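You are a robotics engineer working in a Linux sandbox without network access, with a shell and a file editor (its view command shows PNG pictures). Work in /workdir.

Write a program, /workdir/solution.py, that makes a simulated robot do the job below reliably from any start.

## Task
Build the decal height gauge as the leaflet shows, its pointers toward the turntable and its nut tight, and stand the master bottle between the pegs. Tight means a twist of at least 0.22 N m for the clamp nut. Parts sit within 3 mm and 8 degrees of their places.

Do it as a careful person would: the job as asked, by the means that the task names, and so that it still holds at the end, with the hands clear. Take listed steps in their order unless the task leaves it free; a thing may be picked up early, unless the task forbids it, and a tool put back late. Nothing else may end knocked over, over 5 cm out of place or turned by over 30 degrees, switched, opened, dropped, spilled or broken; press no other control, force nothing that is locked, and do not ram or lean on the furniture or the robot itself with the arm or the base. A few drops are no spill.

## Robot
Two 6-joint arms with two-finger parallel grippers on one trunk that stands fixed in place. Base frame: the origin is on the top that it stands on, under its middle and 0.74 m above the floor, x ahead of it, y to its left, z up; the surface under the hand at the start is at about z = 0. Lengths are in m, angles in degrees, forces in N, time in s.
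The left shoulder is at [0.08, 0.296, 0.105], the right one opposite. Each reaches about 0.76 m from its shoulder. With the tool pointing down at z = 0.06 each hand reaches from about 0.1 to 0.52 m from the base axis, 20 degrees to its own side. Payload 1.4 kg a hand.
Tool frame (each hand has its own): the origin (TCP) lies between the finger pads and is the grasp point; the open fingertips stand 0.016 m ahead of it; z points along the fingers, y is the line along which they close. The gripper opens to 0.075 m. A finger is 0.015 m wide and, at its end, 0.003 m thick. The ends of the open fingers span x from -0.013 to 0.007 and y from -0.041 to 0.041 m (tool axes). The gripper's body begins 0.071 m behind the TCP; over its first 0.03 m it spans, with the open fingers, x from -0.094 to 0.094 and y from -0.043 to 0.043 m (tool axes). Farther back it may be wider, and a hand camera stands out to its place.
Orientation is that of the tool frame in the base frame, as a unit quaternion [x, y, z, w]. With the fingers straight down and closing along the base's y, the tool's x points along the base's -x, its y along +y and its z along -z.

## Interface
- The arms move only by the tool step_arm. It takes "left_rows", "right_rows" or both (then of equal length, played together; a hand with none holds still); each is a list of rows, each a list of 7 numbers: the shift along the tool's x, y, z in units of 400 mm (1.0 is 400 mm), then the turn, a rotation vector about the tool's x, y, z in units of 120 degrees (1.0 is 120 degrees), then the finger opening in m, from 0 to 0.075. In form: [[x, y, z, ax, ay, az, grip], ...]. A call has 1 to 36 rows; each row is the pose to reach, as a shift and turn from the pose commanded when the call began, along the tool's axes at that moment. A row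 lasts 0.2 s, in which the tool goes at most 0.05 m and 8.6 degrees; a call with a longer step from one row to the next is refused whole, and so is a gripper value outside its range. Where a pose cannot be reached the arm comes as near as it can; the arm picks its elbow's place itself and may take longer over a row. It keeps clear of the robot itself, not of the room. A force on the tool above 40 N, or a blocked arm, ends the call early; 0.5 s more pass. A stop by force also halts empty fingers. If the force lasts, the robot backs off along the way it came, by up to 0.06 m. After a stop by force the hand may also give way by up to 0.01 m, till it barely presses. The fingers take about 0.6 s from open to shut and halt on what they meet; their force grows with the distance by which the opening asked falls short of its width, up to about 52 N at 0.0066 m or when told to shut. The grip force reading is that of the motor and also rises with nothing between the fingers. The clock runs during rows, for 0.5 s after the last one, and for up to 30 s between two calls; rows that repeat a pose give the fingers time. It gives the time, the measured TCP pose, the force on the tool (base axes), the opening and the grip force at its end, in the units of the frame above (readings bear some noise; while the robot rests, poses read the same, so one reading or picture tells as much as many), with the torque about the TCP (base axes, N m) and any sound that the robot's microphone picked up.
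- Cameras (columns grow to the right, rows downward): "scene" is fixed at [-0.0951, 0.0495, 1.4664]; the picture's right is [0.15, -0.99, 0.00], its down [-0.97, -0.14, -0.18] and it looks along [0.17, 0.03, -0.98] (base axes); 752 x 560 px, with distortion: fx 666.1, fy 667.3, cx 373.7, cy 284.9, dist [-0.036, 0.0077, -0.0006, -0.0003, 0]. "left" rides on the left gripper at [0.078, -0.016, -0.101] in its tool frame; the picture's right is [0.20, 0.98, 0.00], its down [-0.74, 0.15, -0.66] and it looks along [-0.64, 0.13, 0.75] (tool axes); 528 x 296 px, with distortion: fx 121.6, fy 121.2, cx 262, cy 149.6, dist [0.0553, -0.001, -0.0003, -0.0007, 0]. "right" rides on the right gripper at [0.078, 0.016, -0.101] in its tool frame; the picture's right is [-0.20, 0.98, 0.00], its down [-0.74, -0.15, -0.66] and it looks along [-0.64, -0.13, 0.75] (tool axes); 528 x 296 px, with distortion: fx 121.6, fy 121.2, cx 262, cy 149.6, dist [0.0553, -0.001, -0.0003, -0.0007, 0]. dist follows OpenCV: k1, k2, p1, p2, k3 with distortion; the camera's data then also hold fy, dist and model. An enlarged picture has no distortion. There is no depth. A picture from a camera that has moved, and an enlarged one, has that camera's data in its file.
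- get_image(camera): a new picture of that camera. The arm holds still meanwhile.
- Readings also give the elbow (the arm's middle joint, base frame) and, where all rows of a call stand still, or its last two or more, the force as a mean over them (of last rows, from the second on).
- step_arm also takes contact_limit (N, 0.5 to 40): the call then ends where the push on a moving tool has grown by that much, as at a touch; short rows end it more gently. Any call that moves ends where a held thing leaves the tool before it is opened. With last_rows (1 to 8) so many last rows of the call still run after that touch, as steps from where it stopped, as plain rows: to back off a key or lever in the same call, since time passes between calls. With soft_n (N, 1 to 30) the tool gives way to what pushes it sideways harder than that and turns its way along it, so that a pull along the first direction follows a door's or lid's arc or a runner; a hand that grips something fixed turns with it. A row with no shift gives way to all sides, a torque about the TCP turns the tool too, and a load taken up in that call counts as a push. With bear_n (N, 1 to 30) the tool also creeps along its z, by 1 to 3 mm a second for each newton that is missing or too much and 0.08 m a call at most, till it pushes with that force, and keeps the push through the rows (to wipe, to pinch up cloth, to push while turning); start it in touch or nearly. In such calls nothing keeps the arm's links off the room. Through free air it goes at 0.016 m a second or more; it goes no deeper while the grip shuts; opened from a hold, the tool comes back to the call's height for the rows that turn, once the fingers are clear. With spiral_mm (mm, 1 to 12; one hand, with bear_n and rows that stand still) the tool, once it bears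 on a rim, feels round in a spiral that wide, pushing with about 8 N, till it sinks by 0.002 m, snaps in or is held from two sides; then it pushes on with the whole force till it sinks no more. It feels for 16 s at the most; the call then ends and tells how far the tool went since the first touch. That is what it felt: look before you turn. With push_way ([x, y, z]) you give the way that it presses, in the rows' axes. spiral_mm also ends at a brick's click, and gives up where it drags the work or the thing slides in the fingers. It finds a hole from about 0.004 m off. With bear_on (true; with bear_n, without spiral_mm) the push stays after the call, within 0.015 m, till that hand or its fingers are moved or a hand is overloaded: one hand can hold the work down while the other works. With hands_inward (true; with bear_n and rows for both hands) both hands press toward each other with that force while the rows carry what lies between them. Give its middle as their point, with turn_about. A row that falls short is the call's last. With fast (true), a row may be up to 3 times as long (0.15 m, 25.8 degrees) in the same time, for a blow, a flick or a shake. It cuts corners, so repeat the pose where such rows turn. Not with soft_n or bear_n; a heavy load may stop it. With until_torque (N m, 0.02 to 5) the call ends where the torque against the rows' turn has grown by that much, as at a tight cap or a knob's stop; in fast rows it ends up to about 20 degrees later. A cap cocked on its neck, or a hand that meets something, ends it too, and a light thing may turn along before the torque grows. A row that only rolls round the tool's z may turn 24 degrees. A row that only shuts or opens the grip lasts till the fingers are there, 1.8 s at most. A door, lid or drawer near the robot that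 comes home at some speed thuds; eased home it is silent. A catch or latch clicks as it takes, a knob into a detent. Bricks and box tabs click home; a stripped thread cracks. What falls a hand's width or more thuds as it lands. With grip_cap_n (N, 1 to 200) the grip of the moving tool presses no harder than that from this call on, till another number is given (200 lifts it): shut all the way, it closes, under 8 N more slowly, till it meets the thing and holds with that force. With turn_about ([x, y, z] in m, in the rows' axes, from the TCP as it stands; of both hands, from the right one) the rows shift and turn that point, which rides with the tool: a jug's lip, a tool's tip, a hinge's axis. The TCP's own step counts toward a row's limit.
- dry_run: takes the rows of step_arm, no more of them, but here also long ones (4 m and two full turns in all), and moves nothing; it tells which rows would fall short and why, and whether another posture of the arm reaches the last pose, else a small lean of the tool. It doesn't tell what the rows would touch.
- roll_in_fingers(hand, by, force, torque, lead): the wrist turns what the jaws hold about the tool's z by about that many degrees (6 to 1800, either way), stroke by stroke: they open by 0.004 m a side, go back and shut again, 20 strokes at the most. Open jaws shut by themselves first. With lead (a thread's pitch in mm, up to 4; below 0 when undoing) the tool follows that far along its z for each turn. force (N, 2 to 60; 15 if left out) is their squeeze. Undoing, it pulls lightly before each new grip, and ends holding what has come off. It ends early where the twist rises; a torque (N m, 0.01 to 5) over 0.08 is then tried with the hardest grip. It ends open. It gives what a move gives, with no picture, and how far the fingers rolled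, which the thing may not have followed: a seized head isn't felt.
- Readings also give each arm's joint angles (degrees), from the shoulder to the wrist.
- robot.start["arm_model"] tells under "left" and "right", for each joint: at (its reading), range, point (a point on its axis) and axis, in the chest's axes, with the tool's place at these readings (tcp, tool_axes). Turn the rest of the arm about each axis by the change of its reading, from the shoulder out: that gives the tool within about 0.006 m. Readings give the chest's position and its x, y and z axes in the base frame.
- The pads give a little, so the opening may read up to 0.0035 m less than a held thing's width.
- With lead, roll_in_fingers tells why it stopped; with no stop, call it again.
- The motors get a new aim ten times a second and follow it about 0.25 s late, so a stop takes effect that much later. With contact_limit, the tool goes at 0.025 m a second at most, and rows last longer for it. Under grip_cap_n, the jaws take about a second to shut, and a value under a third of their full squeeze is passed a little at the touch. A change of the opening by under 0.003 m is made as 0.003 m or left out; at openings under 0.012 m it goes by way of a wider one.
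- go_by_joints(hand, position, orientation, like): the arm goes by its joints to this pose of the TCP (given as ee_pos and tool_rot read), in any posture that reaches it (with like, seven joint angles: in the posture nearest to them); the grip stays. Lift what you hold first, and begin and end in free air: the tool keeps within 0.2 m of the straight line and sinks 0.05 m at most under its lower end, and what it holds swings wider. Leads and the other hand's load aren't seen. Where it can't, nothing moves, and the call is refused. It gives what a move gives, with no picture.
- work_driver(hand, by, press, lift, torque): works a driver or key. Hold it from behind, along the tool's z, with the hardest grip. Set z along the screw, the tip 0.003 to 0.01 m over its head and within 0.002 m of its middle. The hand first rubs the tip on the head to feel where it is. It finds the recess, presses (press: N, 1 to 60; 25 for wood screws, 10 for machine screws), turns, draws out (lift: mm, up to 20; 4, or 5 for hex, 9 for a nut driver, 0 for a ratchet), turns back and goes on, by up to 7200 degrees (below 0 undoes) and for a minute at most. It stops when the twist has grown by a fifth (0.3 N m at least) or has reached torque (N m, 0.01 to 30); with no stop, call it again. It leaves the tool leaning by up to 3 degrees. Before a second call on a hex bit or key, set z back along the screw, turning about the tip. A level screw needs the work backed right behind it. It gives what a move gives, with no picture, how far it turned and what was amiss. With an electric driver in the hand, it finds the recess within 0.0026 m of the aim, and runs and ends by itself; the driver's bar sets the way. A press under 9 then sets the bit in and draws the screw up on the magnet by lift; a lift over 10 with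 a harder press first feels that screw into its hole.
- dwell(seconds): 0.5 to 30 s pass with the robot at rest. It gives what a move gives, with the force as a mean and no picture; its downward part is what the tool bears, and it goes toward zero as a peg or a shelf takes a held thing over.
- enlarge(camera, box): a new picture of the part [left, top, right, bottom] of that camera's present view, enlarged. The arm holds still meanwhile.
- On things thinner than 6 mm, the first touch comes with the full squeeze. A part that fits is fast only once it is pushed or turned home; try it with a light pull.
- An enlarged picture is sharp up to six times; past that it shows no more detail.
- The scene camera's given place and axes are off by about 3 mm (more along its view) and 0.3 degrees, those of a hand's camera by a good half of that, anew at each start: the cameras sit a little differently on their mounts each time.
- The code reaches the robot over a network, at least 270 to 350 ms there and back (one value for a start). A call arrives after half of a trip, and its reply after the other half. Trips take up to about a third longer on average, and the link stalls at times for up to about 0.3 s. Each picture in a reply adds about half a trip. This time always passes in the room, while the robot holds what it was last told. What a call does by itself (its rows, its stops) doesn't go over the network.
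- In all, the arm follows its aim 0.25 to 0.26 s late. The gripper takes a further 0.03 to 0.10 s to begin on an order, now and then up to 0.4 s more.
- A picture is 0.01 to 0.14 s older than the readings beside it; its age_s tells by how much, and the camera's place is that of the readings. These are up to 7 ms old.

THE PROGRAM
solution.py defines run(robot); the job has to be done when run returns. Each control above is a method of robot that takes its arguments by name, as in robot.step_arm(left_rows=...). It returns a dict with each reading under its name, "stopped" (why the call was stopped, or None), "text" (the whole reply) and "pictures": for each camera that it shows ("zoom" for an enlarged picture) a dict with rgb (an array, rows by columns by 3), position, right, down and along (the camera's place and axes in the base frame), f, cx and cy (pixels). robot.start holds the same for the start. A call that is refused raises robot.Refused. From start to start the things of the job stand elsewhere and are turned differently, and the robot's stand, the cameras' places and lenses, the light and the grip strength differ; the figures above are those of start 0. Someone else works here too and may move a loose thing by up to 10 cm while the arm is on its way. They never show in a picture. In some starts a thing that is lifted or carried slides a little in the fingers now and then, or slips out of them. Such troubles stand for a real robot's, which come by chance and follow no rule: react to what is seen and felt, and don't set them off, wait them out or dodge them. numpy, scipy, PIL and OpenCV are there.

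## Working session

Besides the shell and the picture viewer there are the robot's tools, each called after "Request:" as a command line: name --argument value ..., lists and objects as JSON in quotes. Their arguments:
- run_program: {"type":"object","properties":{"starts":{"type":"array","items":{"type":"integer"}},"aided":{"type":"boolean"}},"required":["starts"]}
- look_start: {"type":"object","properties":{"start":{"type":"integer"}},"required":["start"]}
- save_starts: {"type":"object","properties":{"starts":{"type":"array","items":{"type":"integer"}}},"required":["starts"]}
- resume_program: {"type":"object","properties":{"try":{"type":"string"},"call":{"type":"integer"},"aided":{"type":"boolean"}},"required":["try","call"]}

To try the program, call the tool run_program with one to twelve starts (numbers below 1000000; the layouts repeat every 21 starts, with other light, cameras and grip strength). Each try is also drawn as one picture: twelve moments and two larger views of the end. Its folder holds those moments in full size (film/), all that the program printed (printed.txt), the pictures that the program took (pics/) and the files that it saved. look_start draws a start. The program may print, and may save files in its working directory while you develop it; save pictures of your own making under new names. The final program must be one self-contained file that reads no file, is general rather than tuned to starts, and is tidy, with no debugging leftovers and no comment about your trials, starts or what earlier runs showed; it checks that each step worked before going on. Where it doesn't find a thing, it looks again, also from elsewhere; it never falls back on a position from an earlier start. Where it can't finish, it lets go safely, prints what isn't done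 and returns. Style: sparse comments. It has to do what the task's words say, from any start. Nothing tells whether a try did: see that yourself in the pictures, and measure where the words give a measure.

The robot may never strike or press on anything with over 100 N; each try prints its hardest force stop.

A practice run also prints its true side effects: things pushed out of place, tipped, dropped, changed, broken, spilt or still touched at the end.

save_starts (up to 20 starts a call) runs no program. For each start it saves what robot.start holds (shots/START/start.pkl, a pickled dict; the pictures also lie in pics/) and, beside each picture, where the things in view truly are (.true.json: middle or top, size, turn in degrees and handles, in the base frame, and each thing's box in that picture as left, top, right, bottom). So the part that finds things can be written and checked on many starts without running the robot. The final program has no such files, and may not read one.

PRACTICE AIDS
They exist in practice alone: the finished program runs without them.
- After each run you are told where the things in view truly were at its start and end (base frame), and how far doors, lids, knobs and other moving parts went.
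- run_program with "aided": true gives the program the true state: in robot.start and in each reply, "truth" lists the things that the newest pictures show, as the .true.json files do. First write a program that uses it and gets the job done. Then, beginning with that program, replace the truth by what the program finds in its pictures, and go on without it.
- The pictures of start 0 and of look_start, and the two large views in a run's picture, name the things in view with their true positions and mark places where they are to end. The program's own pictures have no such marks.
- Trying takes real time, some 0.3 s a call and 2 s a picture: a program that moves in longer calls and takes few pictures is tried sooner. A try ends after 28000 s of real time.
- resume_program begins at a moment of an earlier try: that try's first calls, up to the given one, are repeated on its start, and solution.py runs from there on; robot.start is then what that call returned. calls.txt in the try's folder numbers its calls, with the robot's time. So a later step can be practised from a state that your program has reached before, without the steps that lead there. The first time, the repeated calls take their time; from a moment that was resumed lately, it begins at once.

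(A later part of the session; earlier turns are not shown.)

```bash
cd /workdir/dev; cat kin.py mesh.py shapes.py vis.py
```

```text
import math
import time

import cv2
import numpy as np
from scipy.spatial.transform import Rotation

EX, EY, EZ = np.eye(3)
DEG = math.pi / 180
SIDE = {'left': 1.0, 'right': -1.0}


def rot(v):
    return cv2.Rodrigues(np.asarray(v, float).reshape(3))[0]


def rotvec(R):
    return Rotation.from_matrix(R).as_rotvec()


def rx(a):
    c, s = math.cos(a), math.sin(a)
    return np.array([[1, 0, 0], [0, c, -s], [0, s, c]])


def ry(a):
    c, s = math.cos(a), math.sin(a)
    return np.array([[c, 0, s], [0, 1, 0], [-s, 0, c]])


def rz(a):
    c, s = math.cos(a), math.sin(a)
    return np.array([[c, -s, 0], [s, c, 0], [0, 0, 1]])


def pose(R=None, p=(0, 0, 0)):
    T = np.eye(4)
    if R is not None:
        T[:3, :3] = R
    T[:3, 3] = p
    return T


def inv(T):
    return pose(T[:3, :3].T, -T[:3, :3].T @ T[:3, 3])


def apply(T, P):
    return np.asarray(P) @ T[:3, :3].T + T[:3, 3]


def wrap(a, period=2 * math.pi):
    return (a + period / 2) % period - period / 2


def unit(v):
    return v / np.linalg.norm(v)


TOOL_AXES = np.array([[0, 0, 1], [0, 1, 0], [-1, 0, 0.0]])
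UPPER, FORE, FORE_UP, WRIST, HAND, HAND_OFF = 0.264, 0.245, 0.06, 0.074, 0.1663, 0.044
FORE_LEN, FORE_ANGLE = math.hypot(FORE, FORE_UP), math.atan2(FORE_UP, FORE)


def limits(hand):
    lo = np.array([-173 if hand == 'left' else -148, -88, -88, -88, -88, -118]) * DEG
    hi = np.array([148 if hand == 'left' else 173, 118, 85, 88, 88, 118]) * DEG
    return lo, hi


def from_reading(hand, q):
    s = SIDE[hand]
    return np.array([-s * q[0], q[1], q[3] - 90, q[4], s * (q[5] - 90), -s * q[6]]) * DEG


def to_reading(hand, a):
    s = SIDE[hand]
    a = np.asarray(a) / DEG
    return [float(v) for v in (-s * a[0], a[1], 0, a[2] + 90, a[3], s * a[4] + 90, -s * a[5])]


def chain(hand, a):
    """The tool's pose, with a point on each joint's axis and that axis."""
    R = rz(a[0])
    p0 = np.array([0.06, 0.3 * SIDE[hand], 0.105])
    side = R[:, 1]
    p1 = p0 + 0.02 * R[:, 0]
    p2 = p1 + UPPER * (R @ ry(a[1]))[:, 2]
    p3 = p2 + R @ ry(a[1] + a[2]) @ [FORE, 0, FORE_UP]
    R4 = R @ ry(a[1] + a[2] + a[3])
    p4 = p3 + WRIST * R4[:, 0]
    R6 = R4 @ rz(a[4]) @ rx(a[5])
    T = pose(R6 @ TOOL_AXES, p4 + R6 @ [HAND, 0, -HAND_OFF])
    return T, np.array([p0, p1, p2, p3, p4, p4]), np.array([EZ, side, side, side, R4[:, 2], R6[:, 0]])


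def fk(hand, a):
    return chain(hand, a)[0]


def jacobian(hand, a):
    T, P, A = chain(hand, a)
    return np.vstack([np.cross(A, T[:3, 3] - P).T, A.T])


def ik(hand, T, near=None):
    """Joint angles for a pose, whatever their limits; None where it is out of reach."""
    R = T[:3, :3]
    w = T[:3, 3] - HAND * R[:, 2] - HAND_OFF * R[:, 0] - [0.06, 0.3 * SIDE[hand], 0.105]
    a0, out = math.atan2(w[1], w[0]), math.hypot(w[0], w[1])
    if near is not None and abs(wrap(a0 - near[0])) > math.pi / 2:
        a0, out = wrap(a0 + math.pi), -out
    M = rz(-a0) @ R @ TOOL_AXES.T
    a4 = math.asin(max(-1, min(1, M[1, 0])))
    pitch = wrap(math.atan2(-M[2, 0], M[0, 0]) - math.pi / 4) + math.pi / 4
    a5 = math.atan2(-M[1, 2], M[1, 1])
    r = out - 0.02 - WRIST * math.cos(pitch)
    z = w[2] + WRIST * math.sin(pitch)
    d = math.hypot(r, z)
    if not 0.05 < d < UPPER + FORE_LEN:
        return None
    a1 = math.atan2(r, z) - math.acos((UPPER ** 2 + d * d - FORE_LEN ** 2) / (2 * UPPER * d))
    a12 = FORE_ANGLE - math.atan2(z - UPPER * math.cos(a1), r - UPPER * math.sin(a1))
    return np.array([a0, a1, a12 - a1, pitch - a12, a4, a5])


def tool_rotation(heading, tilt=0.0):
    """Fingers down, closing across the heading, their tips leaning that way by the tilt."""
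    return rz(heading) @ ry(math.pi / 2 - tilt) @ TOOL_AXES


def joints_of(hand, reading):
    """Joint angles that best agree with all that a reading tells of the arm."""
    a = from_reading(hand, reading[hand + '_joint angles'])
    T, P, A = chain(hand, a)
    J = jacobian(hand, a)
    elbow = np.cross(A, P[2] - P).T * [1, 1, 0, 0, 0, 0]
    turn = rotvec(Rotation.from_quat(reading[hand + '_tool_rot']).as_matrix() @ T[:3, :3].T)
    M = np.vstack([J[:3] / 1e-4, J[3:] / 1e-3, elbow / 1.5e-4, np.eye(6) / 8e-4])
    r = np.concatenate([(reading[hand + '_ee_pos'] - T[:3, 3]) / 1e-4, turn / 1e-3,
                        (reading[hand + '_elbow'] - P[2]) / 1.5e-4, np.zeros(6)])
    return a + np.linalg.lstsq(M, r, rcond=None)[0]
from kin import *
# ---
# Shapes of the parts. Dimensions are given in mm; each part's origin is on its axis, at its foot.


def lathe(profile, n=32, at=(0, 0)):
    """Faces swept by a (radius, height) outline that runs outward, upward, then inward."""
    angles = (np.arange(n + 1) + 0.5) * 2 * math.pi / n
    grow = 1 / math.cos(math.pi / n) if n == 4 else 1.0
    ring = np.stack([np.cos(angles), np.sin(angles)], 1) * grow
    faces = []
    for (r0, z0), (r1, z1) in zip(profile, profile[1:]):
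        for u, v in zip(ring, ring[1:]):
            quad = [(*(u * r0), z0), (*(u * r1), z1), (*(v * r1), z1), (*(v * r0), z0)]
            if r0 == 0:
                quad = quad[:3]
            elif r1 == 0:
                quad = quad[:2] + quad[3:]
            faces.append(np.array(quad[::-1]) + [*at, 0])
    return faces


def tube(outer, inner, z0, z1, cut_out=0.0, cut_in=0.0, n=32):
    profile = [(inner + cut_in, z0), (outer - cut_out, z0), (outer, z0 + cut_out), (outer, z1 - cut_out),
               (outer - cut_out, z1), (inner + cut_in, z1), (inner, z1 - cut_in), (inner, z0 + cut_in),
               (inner + cut_in, z0)]
    return lathe([p for p, q in zip(profile, [None] + profile) if p != q], n)


def prism(outline, z0, z1):
    low = [(x, y, z0) for x, y in outline]
    high = [(x, y, z1) for x, y in outline]
    walls = [[low[i - 1], low[i], high[i], high[i - 1]] for i in range(len(outline))]
    return [np.array(f, float) for f in walls + [high, low[::-1]]]


def block(x0, x1, y0, y1, z0, z1):
    return prism([(x0, y0), (x1, y0), (x1, y1), (x0, y1)], z0, z1)


def moved(faces, turn=0.0, shift=(0, 0, 0)):
    return [f @ rz(turn).T + shift for f in faces]


class Shape:
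    """Faces that hide what lies behind them, and the edges that may show in a picture."""

    def __init__(self, *solids, marks=()):
        triangles, edges = [], []
        for k, faces in enumerate(solids + tuple(marks)):
            shared = {}
            for f in faces:
                normal = np.cross(f, np.roll(f, -1, 0)).sum(0)
                normal /= np.linalg.norm(normal)
                if k < len(solids):
                    triangles += [f[[0, i, i + 1]] for i in range(1, len(f) - 1)]
                corners = [tuple(p) for p in np.round(f, 3) + 0.0]
                for a, b in zip(corners, corners[1:] + corners[:1]):
                    shared.setdefault((min(a, b), max(a, b)), []).append(normal)
            edges += [[a, b, n[0], n[-1]] for (a, b), n in shared.items() if len(n) == 2 and n[0] @ n[1] < 0.9999]
        edges = np.array(edges)
        self.triangles = np.array(triangles) / 1000
        self.a, self.b = edges[:, 0] / 1000, edges[:, 1] / 1000
        self.n0, self.n1 = edges[:, 2], edges[:, 3]
        self.bend = np.arccos(np.clip((self.n0 * self.n1).sum(1), -1, 1))
        points = self.triangles.reshape(-1, 3)
        self.low, self.high = points.min(0), points.max(0)
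        self.middle = (self.low + self.high) / 2
        self.radius = np.linalg.norm(points - self.middle, axis=1).max()
from mesh import *
# ---
D = dict(plate_x=110.0, plate_y=70.0, plate_z=10.0, screw_x=98.0, screw_y=58.0, spindle_x=40.0, socket_x=-68.0, spindle_r=6, spindle_z=32.0, spindle_c=2,
         socket_r=18, socket_z=31.0, socket_in=8.4, socket_c=1.5,
         bush_r=10, bush_in=6.4, bush_co=0.8, bush_ci=0.8, bear_r=22, bear_in=10.4, bear_co=0.5, bear_ci=1,
         cross_l=55, cross_w=11, cross_r=23.0, cross_in=10.4, cross_c=1, hole_x=43.0, hole_r=4.3, hole_c=0.6,
         peg_r=7, peg_c=2.5, peg_ch=4.4, peg_s=4, peg_z=11.0, peg_sc=1,
         tenon=8, tenon_c=1.2, collar0=19.0, collar1=24, shaft=6, shaft_z=177, shaft_top=181, stud=4, stud_c=1.2,
         sp_in=9.05, sp_co=0.5, sp_ci=1, head_x=15.0, head_y=15.0, head_in=6.35, head_c=1.5, blade_w=8.2, blade_l=64.0, blade_z=3.0, blade_t=9.0, blade_k=54.0, blade_kw=3.0,
         wash_in=4.5, wash_co=0.5, wash_ci=1, nut_r=17.6, nut_z=21.0, boss_r=12.0, boss_z=8.0, nut_in=4,
         hold_x=40, hold_y=25, hold_z=5, hold_r=20, hold_top=26.0, rack_x=95, rack_y=20, rack_z=14.0,
         b0=29, b1=31, b2=36, b3=36.5, b4=33, b5=24, bz=176, cap_r=15, cap_z=205)


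def make_shapes(d):
    from types import SimpleNamespace
    d = SimpleNamespace(**d)
    S = {}
    dome = [(0, 0), (4.2, 0), (4.2, 0.3), (0, 0.31)]
    S['plate'] = Shape(
        block(-d.plate_x, d.plate_x, -d.plate_y, d.plate_y, 0, d.plate_z),
        lathe([(0, 0), (d.spindle_r, 0), (d.spindle_r, d.spindle_z - d.spindle_c), (d.spindle_r - d.spindle_c, d.spindle_z), (0, d.spindle_z)], 24, (d.spindle_x, 0)),
        moved(tube(d.socket_r, d.socket_in, -2, d.socket_z, 0, d.socket_c, 4), 0, (d.socket_x, 0, 0)),
        marks=[moved(lathe(dome, 16), 0, (x * d.screw_x, y * d.screw_y, d.plate_z)) for x in (-1, 1) for y in (-1, 1)])
    S['bush'] = Shape(tube(d.bush_r, d.bush_in, 0, 22, d.bush_co, d.bush_ci))
    S['bearing'] = Shape(tube(d.bear_r, d.bear_in, 0, 11, d.bear_co, d.bear_ci))
    hole = lathe([(d.hole_r + 1.5, 14), (d.hole_r + d.hole_c, 14.01), (d.hole_r, 14 - d.hole_c), (d.hole_r, 12)], 16, (d.hole_x, 0))
    S['cross'] = Shape(tube(d.cross_r, d.cross_in, 0, 14, 0, d.cross_c),
                       *[moved(block(15, d.cross_l, -d.cross_w, d.cross_w, 0, 14), k * math.pi / 2) for k in range(4)],
                       marks=[moved(hole, k * math.pi / 2) for k in range(4)])
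    S['peg'] = Shape(lathe([(0, 0), (d.peg_s - d.peg_sc, 0), (d.peg_s, d.peg_sc), (d.peg_s, d.peg_z), (d.peg_r, d.peg_z), (d.peg_r, 27 - d.peg_ch), (d.peg_r - d.peg_c, 27), (0, 27)], 24))
    S['column'] = Shape(
        lathe([(0, 0), (d.tenon - d.tenon_c, 0), (d.tenon, d.tenon_c), (d.tenon, d.collar0 + 1)], 4),
        lathe([(0, d.collar0), (15, d.collar0), (15, d.collar1), (0, d.collar1)]),
        lathe([(d.shaft, d.collar1 - 1), (d.shaft, d.shaft_z), (d.stud, d.shaft_top), (0, d.shaft_top)], 4),
        lathe([(d.stud, d.shaft_top - 1), (d.stud, 206 - d.stud_c), (d.stud - d.stud_c, 206), (0, 206)], 24))
    for c, h in (('yellow', 16), ('green', 28), ('orange', 46), ('purple', 20)):
        S[c + ' spacer'] = Shape(tube(13, d.sp_in, 0, h, d.sp_co, d.sp_ci))
    head = [np.where(np.abs(f[:, :2]).max(1, keepdims=True) > 14.9, f * [d.head_x / 15, d.head_y / 15, 1], f) for f in tube(15, d.head_in, 0, 12, 0, d.head_c, 4)]
    S['pointer'] = Shape(head, prism([(14, -d.blade_w), (d.blade_k, -d.blade_kw), (d.blade_l, 0), (d.blade_k, d.blade_kw), (14, d.blade_w)], d.blade_z, d.blade_t))
    S['washer'] = Shape(tube(15, d.wash_in, 0, 9, d.wash_co, d.wash_ci))
    S['nut'] = Shape(lathe([(d.nut_in, 0), (d.boss_r, 0), (d.boss_r, d.boss_z), (d.nut_r, d.boss_z), (d.nut_r, d.nut_z), (d.nut_in, d.nut_z), (d.nut_in, 0)]))
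    S['holder'] = Shape(block(-d.hold_x, d.hold_x, -d.hold_y, d.hold_y, 0, d.hold_z), tube(d.hold_r, d.socket_in, -2, d.hold_top, 0, d.socket_c, 4))
    S['rack'] = Shape(block(-d.rack_x, d.rack_x, -d.rack_y, d.rack_y, 0, d.rack_z))
    S['bottle'] = Shape(lathe([(0, 0), (d.b0, 0), (d.b1, 40), (d.b2, 120), (d.b3, 150), (d.b4, 164), (d.b5, 172), (d.cap_r, d.bz), (d.cap_r, d.cap_z), (0, d.cap_z)]))
    return S


D.update(f0a=-1.5, f0b=5.5, f0c=3, f1a=-15, f1b=7, f1c=6, f2a=-37, f2b=7.5, f2c=12, f2d=0.7, f3a=-60, f3b=8, f3c=21, f3d=2, f4c=24, f0z=16, f0d=0, f1d=0)


def finger_shapes(d):
    from types import SimpleNamespace
    d = SimpleNamespace(**d)
    cuts = [(-61, -80, 8, d.f3d, d.f4c), (-42, d.f3a, d.f3b, d.f3d, d.f3c), (-22, d.f2a, d.f2b, d.f2d, d.f2c), (0, d.f1a, d.f1b, d.f1d, d.f1c), (d.f0z, d.f0a, d.f0b, d.f0d, d.f0c)]
    out = {}
    for side in (1, -1):
        rings = [np.array([(x0, side * y0, z), (x1, side * y0, z), (x1, side * y1, z), (x0, side * y1, z)], float)[::side] for z, x0, x1, y0, y1 in cuts]
        faces = [np.array([lo[i - 1], lo[i], hi[i], hi[i - 1]]) for lo, hi in zip(rings, rings[1:]) for i in range(4)]
        out[side] = Shape(faces + [rings[-1], rings[0][::-1]])
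    return out
from mesh import *
# ---
# Pictures, and fitting shapes to the edges in them.


class View:
    """An undistorted picture with its lens; the pose is that of the camera in the base frame."""

    def __init__(self, picture, camera_pose):
        self.pose = camera_pose
        self.f = float(picture['f'])
        self.centre = np.array([picture['cx'], picture['cy']], float) - PIXEL_SHIFT
        self.rgb = picture['rgb']
        self.size = np.array(self.rgb.shape[1::-1])
        self.cache = {}

    def pixels(self, X):
        return X[..., :2] / np.maximum(X[..., 2:], 1e-3) * self.f + self.centre

    def project(self, P):
        return self.pixels(apply(inv(self.pose), P))

    def rays(self, uv):
        uv = np.asarray(uv, float)
        return np.concatenate([(uv - self.centre) / self.f, np.ones(uv.shape[:-1] + (1,))], -1) @ self.pose[:3, :3].T

    def on_level(self, uv, z):
        d = self.rays(uv)
        return self.pose[:3, 3] + d * (z - self.pose[2, 3]) / np.minimum(d[..., 2:], -1e-6)

    def inside(self, uv, margin=2):
        return ((uv > margin) & (uv < self.size - 1 - margin)).all(-1)

    def slopes(self, blur):
        """Colour gradients, on a scale that evens out light and shade."""
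        if blur not in self.cache:
            image = np.log(cv2.GaussianBlur(self.rgb.astype(np.float32), (0, 0), blur) + 30)
            self.cache[blur] = [cv2.Sobel(image, cv2.CV_32F, *d, ksize=3, scale=blur / 8) for d in ((1, 0), (0, 1))]
        return self.cache[blur]


PIXEL_SHIFT = 0.0


def sample(image, uv):
    uv = np.asarray(uv, np.float32)
    shape = uv.shape[:-1]
    uv = uv.reshape(shape[0], -1, 2)
    return cv2.remap(image, uv, None, cv2.INTER_LINEAR, borderMode=cv2.BORDER_REPLICATE).reshape(shape + (-1,))


def hidden(X, shape, T, slack=0.0006):
    """Which of the points (camera frame) lie behind the shape at pose T (camera frame)."""
    out = np.zeros(len(X), bool)
    middle = apply(T, shape.middle)
    depth = np.linalg.norm(X, axis=1)
    along = X @ middle / depth
    near = np.flatnonzero((middle @ middle - along ** 2 < shape.radius ** 2) & (along - shape.radius < depth))
    if not len(near):
        return out
    V = apply(T, shape.triangles)
    sides = np.cross(V, np.roll(V, -1, 1))
    normal = sides.sum(1)
    offset = (normal * V[:, 0]).sum(1)
    front = offset < 0
    sides, normal, offset = sides[front], normal[front], offset[front]
    P = X[near] * (1 - slack / depth[near, None])
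    hit = P @ normal.T < offset
    for k in range(3):
        hit &= P @ sides[:, k].T <= 0
    out[near] = hit.any(1)
    return out


def edge_points(view, shape, T, others=(), spacing=3.0, most=400):
    """Points on the shape's visible edges, their directions (both in its frame) and their weights."""
    eye = inv(T)[:3, 3]
    f0, f1 = ((eye - shape.a) * shape.n0).sum(1) > 0, ((eye - shape.a) * shape.n1).sum(1) > 0
    A, B = apply(T, shape.a), apply(T, shape.b)
    outline = f0 != f1
    keep = np.flatnonzero((outline | (f0 & (shape.bend > 0.5))) & (np.minimum(A[:, 2], B[:, 2]) > 0.01))
    length = np.minimum(np.linalg.norm(view.pixels(A[keep]) - view.pixels(B[keep]), axis=1), 1500)
    ends = np.cumsum(length)
    if not len(keep) or ends[-1] < 3 * spacing:
        return np.zeros((0, 3)), np.zeros((0, 3)), np.zeros(0)
    s = np.arange(spacing / 2, ends[-1], spacing)
    i = np.searchsorted(ends, s)
    e = keep[i]
    direction = shape.b[e] - shape.a[e]
    P = shape.b[e] - direction * ((ends[i] - s) / length[i])[:, None]
    weight = np.where(outline[e], 1.0, np.where(shape.bend[e] > 1.2, 0.7, 0.4))
    X = apply(T, P)
    ok = np.flatnonzero(view.inside(view.pixels(X)))
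    ok = ok[::max(1, len(ok) // (2 * most) + 1)]
    for other, To in [(shape, T), *others]:
        ok = ok[~hidden(X[ok], other, To)]
    return P[ok], direction[ok] / np.linalg.norm(direction[ok], axis=1, keepdims=True), weight[ok]


def edge_normals(view, T, P, direction):
    uv = view.pixels(apply(T, P))
    t = view.pixels(apply(T, P + 1e-4 * direction)) - uv
    return uv, np.stack([t[:, 1], -t[:, 0]], 1) / (np.linalg.norm(t, axis=1, keepdims=True) + 1e-12)


def edge_strength(view, uv, normal, blur):
    """How clearly an edge with that normal shows at each place, from 0 to 1."""
    gx, gy = (sample(g, uv) for g in view.slopes(blur))
    nx, ny = normal[..., :1], normal[..., 1:]
    across = np.sqrt(((gx * nx + gy * ny) ** 2).sum(-1))
    along = np.sqrt(((gx * ny - gy * nx) ** 2).sum(-1))
    return np.maximum(across - along, 0)


def find_edges(view, uv, normal, reach, blur):
    """For each point the offset along its normal to the likeliest edge, and how clear that edge is."""
    step = max(0.5, blur / 2)
    n = int(reach / step) + 2
    t = np.arange(-n, n + 1) * step
    g = edge_strength(view, uv[:, None] + t[:, None] * normal[:, None], normal[:, None], blur)
    mid, before, after = g[:, 1:-1], g[:, :-2], g[:, 2:]
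    clear = mid ** 2 / (mid ** 2 + 0.03 ** 2) * ((mid >= before) & (mid > after))
    best = (clear * np.exp(-0.5 * (t[1:-1] / (0.6 * reach)) ** 2)).argmax(1)
    k = np.arange(len(uv)), best
    bend = np.minimum(before[k] - 2 * mid[k] + after[k], -1e-9)
    return t[1:-1][best] + step * np.clip(0.5 * (before[k] - after[k]) / bend, -1, 1), clear[k]


def fit_edges(items, sigma, reaches, x0=None):
    """Gauss-Newton fit of parameters with zero-mean priors of these sigmas.

    Each item is (view, shape, function from parameters to the shape's pose in the camera frame, others).
    Gives the parameters, their covariance and, for each item, the share of its edges found and their number.
    """
    sigma = np.asarray(sigma, float)
    x = np.zeros(len(sigma)) if x0 is None else np.array(x0, float)
    steps = np.diag(sigma * 1e-3)
    points = None
    for k, reach in enumerate(reaches):
        if k % 3 == 0:
            points = [edge_points(view, shape, place(x), others) for view, shape, place, others in items]
        blur = 0.8 if reach < 3.5 else 1.5 if reach < 8 else 2.5
        rows, scores = [], []
        for (view, shape, place, others), (P, direction, weight) in zip(items, points):
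            if len(P) < 5:
                scores.append((0.0, 0))
                continue
            uv, normal = edge_normals(view, place(x), P, direction)
            offset, clear = find_edges(view, uv, normal, reach, blur)
            J = np.stack([((view.pixels(apply(place(x + d), P)) - uv) * normal).sum(1) * 1e3 for d in steps], 1)
            rows.append((J, offset, clear * weight * min(1.0, 60 / len(P))))
            scores.append((float((weight * clear * (np.abs(offset) < 1.2)).sum() / weight.sum()), len(P)))
        if not rows:
            return x, np.diag(sigma ** 2), scores
        J, offset, weight = (np.concatenate(part) for part in zip(*rows))
        change = np.zeros(len(x))
        for scale in (0.5 * reach, 0.35 * reach, 0.25 * reach):
            w = weight / (1 + ((offset - J @ change) / scale) ** 2) ** 2 / (0.4 * reach) ** 2
            H = J.T @ (J * w[:, None]) + np.eye(len(x))
            change = np.linalg.solve(H, J.T @ (w * offset) - x / sigma)
        x = x + change * sigma
    return x, np.linalg.inv(H) * np.outer(sigma, sigma), scores


def shift_scores(view, uv, normal, weight, reach, blur):
    """The mean edge strength under the points for every shift of them by up to reach pixels."""
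    key = ('turns', blur)
    if key not in view.cache:
        gx, gy = view.slopes(blur)
        xx, xy, yy = (gx * gx).sum(2), (gx * gy).sum(2), (gy * gy).sum(2)
        maps = []
        for a in np.arange(12) * math.pi / 12:
            c, s = math.cos(a), math.sin(a)
            across = np.maximum(c * c * xx + 2 * c * s * xy + s * s * yy, 0)
            g = np.maximum(np.sqrt(across) - 1.5 * np.sqrt(np.maximum(xx + yy - across, 0)), 0)
            maps.append(g / (g + 0.05))
        view.cache[key] = maps
    maps = view.cache[key]
    total = np.zeros((2 * reach + 1, 2 * reach + 1), np.float32)
    bins = np.round(np.arctan2(normal[:, 1], normal[:, 0]) / (math.pi / 12)).astype(int) % 12
    for (u, v), b, w in zip(np.round(uv).astype(int).tolist(), bins.tolist(), weight.tolist()):
        u0, v0 = max(u - reach, 0), max(v - reach, 0)
        patch = maps[b][v0:max(v + reach + 1, 0), u0:max(u + reach + 1, 0)]
        total[v0 - v + reach:v0 - v + reach + patch.shape[0], u0 - u + reach:u0 - u + reach + patch.shape[1]] += w * patch
    return total / weight.sum()


def twist(x):
    return pose(rot(x[3:6]), x[:3])
```

```bash
cd /workdir/dev; cat x0.py dbg.py e5.py mont.py meas.py bundle.py; ls ../shots ../shots/0 ../shots/0/pics; cat ../shots/0/pics/000_scene.true.json | head -c 3000
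```

```text
import pickle, os
class Lab:
    def __init__(s, robot):
        s.r=robot; s.log=[]; s.last=robot.start; s.cmd={}; s.grip={'left':0.075,'right':0.075}
    def rec(s,kind,r,**kw):
        if 'left_ee_pos' in r: s.last=r
        s.log.append(dict(kind=kind,r=r,cmd={h:T.copy() for h,T in s.cmd.items()},state={k:v for k,v in s.last.items() if k!='pictures'},**kw)); return r
    def read(s,h):
        return pose(Rotation.from_quat(s.last[h+'_tool_rot']).as_matrix(), s.last[h+'_ee_pos'])
    def q(s,h): return joints_of(h,s.last)
    def joints(s,h,T):
        r=s.r.go_by_joints(hand=h,position=list(map(float,T[:3,3])),orientation=list(map(float,Rotation.from_matrix(T[:3,:3]).as_quat())))
        s.cmd[h]=T.copy(); return s.rec('joints',r)
    def rows(s,h,Ts,grip=None,**kw):
        if grip is not None: s.grip[h]=grip
        C=inv(s.cmd[h]); rows=[]
        for T in Ts:
            D=C@T
            rows.append([*map(float,D[:3,3]/0.4),*map(float,rotvec(D[:3,:3])/(120*DEG)),s.grip[h]])
        r=s.r.step_arm(**{h+'_rows':rows},**kw); s.cmd[h]=Ts[-1].copy(); return s.rec('rows',r)
    def line(s,h,T,step=0.03,hold=0,**kw):
        A=s.cmd[h]; v=rotvec(A[:3,:3].T@T[:3,:3]); d=T[:3,3]-A[:3,3]
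        n=max(1,int(np.ceil(max(np.linalg.norm(d)/step,np.linalg.norm(v)/(7*DEG)))))
        return s.rows(h,[pose(A[:3,:3]@rot(v*i/n),A[:3,3]+d*i/n) for i in range(1,n+1)]+[T]*hold,**kw)
    def jmove(s,h,a1,hold=0,**kw):
        a0=ik(h,s.cmd[h],s.q(h)); n=1
        while True:
            Ts=[fk(h,a0+(a1-a0)*i/n) for i in range(n+1)]
            if all(np.linalg.norm(A[:3,3]-B[:3,3])<0.04 and np.linalg.norm(rotvec(A[:3,:3].T@B[:3,:3]))<8*DEG for A,B in zip(Ts,Ts[1:])): break
            n+=1
        return s.rows(h,Ts[1:]+[Ts[-1]]*hold,**kw)
    def save(s): pickle.dump(s.log,open('log.pkl','wb'))
def proj_raw(c,P):
    X=(np.atleast_2d(P)-c['position'])@np.array([c['right'],c['down'],c['along']]).T
    x=X[:,:2]/X[:,2:]
    if 'dist' in c:
        k=c['dist']; r2=(x**2).sum(1,keepdims=True); x=x*(1+k[0]*r2+k[1]*r2**2)
    return x*[c['f'],c.get('fy',c['f'])]+[c['cx'],c['cy']]
def zoom_at(L,cam,c,P,z=6):
    u,v=proj_raw(c,np.array(P,float))[0]; H,W=c['rgb'].shape[:2]
    w,h=W/z/2,H/z/2
    u=min(max(u,w),W-w); v=min(max(v,h),H-h)
    return L.rec('img',L.r.enlarge(camera=cam,box=[u-w,v-h,u+w,v+h]),cam=cam)
import sys,pickle
sys.path.insert(0,'/workdir/dev')
from vis import *
from shapes import *
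from mont import mont
np.set_printoptions(precision=2,suppress=True,linewidth=170)
def campose(c):
    U,_,Vt=np.linalg.svd(np.array([c['right'],c['down'],c['along']]).T); return pose(U@Vt,c['position'])
def draw(view,items,s=2,crop=None):
    im=cv2.resize(view.rgb[...,::-1],None,fx=s,fy=s,interpolation=cv2.INTER_CUBIC)
    for shape,T,others in items:
        P,d,w=edge_points(view,shape,T,others,most=2000)
        for p in view.pixels(apply(T,P)): cv2.circle(im,tuple(np.round(((p+0.5)*s-0.5)*16).astype(int).tolist()),8,(0,255,255),-1,cv2.LINE_AA,4)
    return im
def readT(s,h): return pose(Rotation.from_quat(s[h+'_tool_rot']).as_matrix(), s[h+'_ee_pos'])
def setd(**kw):
    import re
    s=open('/workdir/dev/shapes.py').read()
    for k,v in kw.items():
        s,n=re.subn(r'\b'+k+r'=[-\d.]+',f'{k}={round(float(v),2)}',s,count=1); assert n,k
        D[k]=v
    open('/workdir/dev/shapes.py','w').write(s)
def run(robot):
    L=Lab(robot); h='right'
    L.cmd[h]=L.read(h)
    c=robot.start['pictures']['scene']
    L.line(h,pose(L.cmd[h][:3,:3],[0.38,-0.3,0.16]))
    p=np.array([0.33,-0.52,0.13])
    for hd in (-68,22):
        L.jmove(h,ik(h,pose(tool_rotation(hd*DEG,0),p)),hold=2)
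        for g in (0.075,0.02,0.0):
            L.rows(h,[L.cmd[h]]*2,grip=g)
            print(L.last['right_finger_gap'],L.last['right_gripper_force'])
            if g>0: zoom_at(L,'scene',c,p+[0,0,0.12],2.2)
            zoom_at(L,'scene',c,p+[0,0,0.035],5)
            if hd==22:
                L.rec('img',robot.enlarge(camera=h,box=[150,100,400,240]),cam=h)
    L.save()
import sys,cv2,numpy as np
def mont(ims,cols,out='/tmp/v.png',scale=1.0):
    ims=[cv2.imread(i) if isinstance(i,str) else i for i in ims]
    h=max(i.shape[0] for i in ims); w=max(i.shape[1] for i in ims)
    rows=(len(ims)+cols-1)//cols
    M=np.zeros((rows*h,cols*w,3),np.uint8)
    for k,i in enumerate(ims): M[k//cols*h:k//cols*h+i.shape[0],k%cols*w:k%cols*w+i.shape[1]]=i
    if scale!=1: M=cv2.resize(M,None,fx=scale,fy=scale,interpolation=cv2.INTER_AREA if scale<1 else cv2.INTER_CUBIC)
    cv2.imwrite(out,M)
if __name__=='__main__':
    mont(sys.argv[3:],int(sys.argv[1]),scale=float(sys.argv[2]))
import json,numpy as np,cv2
np.set_printoptions(precision=1,suppress=True,linewidth=150)
def cam(n):
    c=json.load(open(n+'.json')); c['R']=np.array([c['right'],c['down'],c['along']]).T; c['p']=np.array(c['position']); c['im']=cv2.imread(n+'.png'); return c
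def ray(c,u,v): return c['R']@[(u-c['cx'])/c['f'],(v-c['cy'])/c['f'],1]
def onz(c,u,v,z):
    d=ray(c,u,v); return (c['p']+d*(z/1000-c['p'][2])/d[2])*1000
def height(c,u,v,xy):
    d=ray(c,u,v); t=(np.array(xy[:2])/1000-c['p'][:2])@d[:2]/(d[:2]@d[:2]); return (c['p']+d*t)[2]*1000
def ortho(c,P,half=30,s=8,yaw=0,side=False):
    n=int(2*half*s); g=(np.arange(n)+0.5)/s-half
    U,V=np.meshgrid(g,-g); P=np.array(P,float)
    if side:
        d=P[:2]/1000-c['p'][:2]; d/=np.linalg.norm(d); e1=np.array([d[1],-d[0],0]); e2=np.array([0,0,1.])
    else:
        y=np.radians(yaw); e1=np.array([np.cos(y),np.sin(y),0]); e2=np.array([-np.sin(y),np.cos(y),0])
    X=((P+U[...,None]*e1+V[...,None]*e2)/1000-c['p'])@c['R']
    im=cv2.remap(c['im'],(X[...,0]/X[...,2]*c['f']+c['cx']).astype('f4'),(X[...,1]/X[...,2]*c['f']+c['cy']).astype('f4'),cv2.INTER_CUBIC)
    im=(255*(im/255.)**0.6).astype('u1')
    for k in range(-int(half)//5*5,int(half)+1,5):
        for j in range(-int(half)//5*5,int(half)+1,5):
            cv2.circle(im,(int((k+half)*s),int((half-j)*s)),1+(k==0 or j==0),(255,255,0),-1)
    return im
from dbg import *
import copy
def dshape(S0,S1,P):
    """displacement of edge points P of shape S0 under S1"""
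    d=S0.b-S0.a; L2=(d*d).sum(1)
    t=np.clip(((P[:,None]-S0.a)*d).sum(2)/L2,0,1); e=np.linalg.norm(S0.a+t[...,None]*d-P[:,None],axis=2).argmin(1)
    t=t[np.arange(len(P)),e][:,None]; a,b=S1.a[e],S1.b[e]
    fl=(np.linalg.norm(a-S0.a[e],axis=1)>np.linalg.norm(b-S0.a[e],axis=1))[:,None]
    a,b=np.where(fl,b,a),np.where(fl,a,b)
    return a+t*(b-a)-P
def bundle(views,things,D,keys,reaches,maker=make_shapes,cam_sig=(0.01,0.03),occl=None,minpx=12):
    # things: list of [name,T,sigma6]
    v0=[v.pose.copy() for v in views]; nv,nt,nk=len(views),len(things),len(keys); T0=[t[1].copy() for t in things]
    x=np.zeros(6*nv+6*nt+nk)
    sig=np.concatenate([np.tile([cam_sig[0]]*3+[cam_sig[1]]*3,nv)]+[np.array(t[2])+1e-9 for t in things]+[np.full(nk,1.0)])
    D0=dict(D)
    for reach in reaches:
        S=maker(D); Sk=[maker({**D,k:D[k]+0.02}) for k in keys]
        H=np.diag(1/sig**2); g=-x/sig**2; blur=0.8 if reach<3.5 else 1.5 if reach<8 else 2.5; sc=np.zeros((nt,2))
        for i,v in enumerate(views):
            C=inv(v.pose); placed=[(S[t[0]],C@t[1]) for t in things]
            for j,t in enumerate(things):
                sh,T=placed[j]
                if getattr(v,'only',None) and j not in v.only: continue
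                m=apply(T,sh.middle)
                if m[2]<0.02 or sh.radius/m[2]*v.f<minpx: continue
                P,d,w=edge_points(v,sh,T,placed[:j]+placed[j+1:]+(occl(i) if occl else []))
                if len(P)<5: continue
                uv,n=edge_normals(v,T,P,d); off,cl=find_edges(v,uv,n,reach,blur)
                X=apply(T,P); z=X[:,2]
                G=v.f*np.stack([n[:,0]/z,n[:,1]/z,-(n*X[:,:2]).sum(1)/z**2],1)
                Go=G@T[:3,:3]
                cols=[-G,-np.cross(X,G),Go,np.cross(P,Go)]; idx=list(range(6*i,6*i+6))+list(range(6*nv+6*j,6*nv+6*j+6))
                for k in range(nk):
                    s1=Sk[k][t[0]]
                    if s1.a.shape==sh.a.shape and not (np.array_equal(s1.a,sh.a) and np.array_equal(s1.b,sh.b)):
                        cols.append((dshape(sh,s1,P)*Go).sum(1)[:,None]/0.02); idx.append(6*nv+6*nt+k)
                J=np.hstack(cols); W=w*cl/(1+(off/(0.4*reach))**2)**2/(0.4*reach)**2
                H[np.ix_(idx,idx)]+=J.T@(J*W[:,None]); g[idx]+=J.T@(W*off)
                sc[j]+=(w*cl*(abs(off)<1.2)).sum(),w.sum()
        dx=np.linalg.solve(H,g)*1.3; x+=dx
        for i,v in enumerate(views): v.pose=v.pose@twist(dx[6*i:6*i+6])
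        for j,t in enumerate(things): t[1]=t[1]@twist(dx[6*nv+6*j:6*nv+6*j+6])
        for k,key in enumerate(keys): D[key]+=dx[6*nv+6*nt+k]
    sd=np.sqrt(np.diag(np.linalg.inv(H)))
    print(' '.join(f'{k}={D[k]:.2f}({sd[6*nv+6*nt+i]:.2f})' for i,k in enumerate(keys)))
    print(' '.join(f'{t[0]}:{s[0]/(s[1]+1e-9):.2f}' for t,s in zip(things,sc)))
    return sd
def flat(s,y=0.02): return [s,s,0,0,0,y]
../shots:
0
1
10
11
12
13
14
16
18
19
2
20
21
22
3
31
36
38
4
5
6
7
8
9

../shots/0:
pics
start.pkl

../shots/0/pics:
000_left.json
000_left.png
000_left.true.json
000_right.json
000_right.png
000_right.true.json
000_scene.json
000_scene.png
000_scene.true.json
{"time_s": 0.0, "things": [{"name": "bronze bush", "centre": [0.125, 0.001, 0.011], "size": [0.02, 0.02, 0.022], "yaw": -69.0, "tilt": 0, "foot_top_z": [0.0, 0.022], "box": [407, 301, 417, 311]}, {"name": "thrust bearing", "centre": [0.291, 0.355, 0.006], "size": [0.044, 0.044, 0.011], "yaw": -179.0, "tilt": 0, "foot_top_z": [0.0, 0.011]}, {"name": "turntable cross", "centre": [0.193, 0.535, 0.007], "size": [0.093, 0.093, 0.014], "yaw": -11.0, "tilt": 0, "foot_top_z": [0.0, 0.014], "box": [157, 218, 206, 266]}, {"name": "centring peg", "centre": [0.38, 0.553, 0.017], "size": [0.014, 0.014, 0.027], "yaw": -90.0, "tilt": 0, "foot_top_z": [0.003, 0.03], "box": [185, 157, 193, 164]}, {"name": "centring peg", "centre": [0.38, 0.508, 0.017], "size": [0.014, 0.014, 0.027], "yaw": -90.0, "tilt": 0, "foot_top_z": [0.003, 0.03], "box": [204, 159, 212, 167]}, {"name": "centring peg", "centre": [0.38, 0.463, 0.017], "size": [0.014, 0.014, 0.027], "yaw": -90.0, "tilt": 0, "foot_top_z": [0.003, 0.03], "box": [224, 162, 231, 170]}, {"name": "centring peg", "centre": [0.385, 0.382, 0.014], "size": [0.014, 0.014, 0.027], "yaw": 50.0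, "tilt": 0, "foot_top_z": [0.0, 0.027], "box": [260, 166, 265, 172]}, {"name": "square column", "centre": [0.446, 0.103, 0.103], "size": [0.03, 0.03, 0.206], "yaw": -75.0, "tilt": 0, "foot_top_z": [0.0, 0.206], "box": [381, 126, 394, 167]}, {"name": "yellow spacer", "centre": [0.14, 0.136, 0.008], "size": [0.026, 0.026, 0.016], "yaw": -124.0, "tilt": 0, "foot_top_z": [0.0, 0.016], "box": [347, 285, 359, 297]}, {"name": "yellow pointer", "centre": [0.29, -0.053, 0.006], "size": [0.079, 0.03, 0.012], "yaw": -169.0, "tilt": 0, "foot_top_z": [0.0, 0.012], "box": [439, 222, 454, 256]}, {"name": "green spacer", "centre": [0.415, 0.219, 0.014], "size": [0.026, 0.026, 0.028], "yaw": -153.0, "tilt": 0, "foot_top_z": [0.0, 0.028], "box": [331, 160, 342, 175]}, {"name": "green pointer", "centre": [0.397, -0.197, 0.006], "size": [0.079, 0.03, 0.012], "yaw": -147.0, "tilt": 0, "foot_top_z": [0.0, 0.012], "box": [507, 187, 530, 221]}, {"name": "orange spacer", "centre": [0.031, -0.16, 0.023], "size": [0.026, 0.026, 0.046], "yaw": 29.0, "tilt": 0, "foot_top_z": [0.0, 0.046], "box": [473, 352, 489, 366]}, {"name": "orange pointer", "centre": [0.284, 0.026, 0.006], "size": [0.079, 0.03, 0.012], "yaw": -168.0, "tilt": 0, "foot_top_z": [0.0, 0.012], "box": [405, 219, 420, 254]}, {"name": "purple spacer", "centre": [0.473, -0.038, 0.01], "size": [0.026, 0.026, 0.02], "yaw": 8.0, "tilt": 0, "foot_top_z": [0.0, 0.02], "box": [444, 153, 457, 167]}, {"name": "purple pointer", "centre": [0.404, -0.103, 0.006], "size": [0.079, 0.03, 0.012], "yaw": -180.0, "tilt": 0, "foot_top_z": [0.0, 0.012], "box": [466, 178, 480, 212]}]}
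```

View /workdir/start0/pics/000_scene.png

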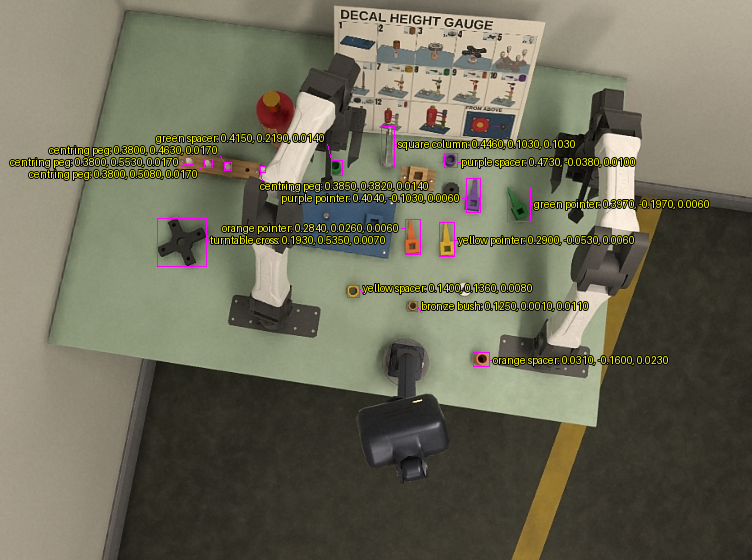

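```bash
cd /workdir; python dev/mont.py 3 0.85 $(for s in 1 2 3 4 5 6 7 8 9; do echo shots/$s/pics/000_scene.png; done); cp /tmp/v.png /tmp/v1.png;  python dev/mont.py 3 0.85 $(for s in 10 11 12 13 14 36 16 38 18 19 20; do echo shots/$s/pics/000_scene.png; done); cp /tmp/v.png /tmp/v2.png
```

```text
(no output)
```

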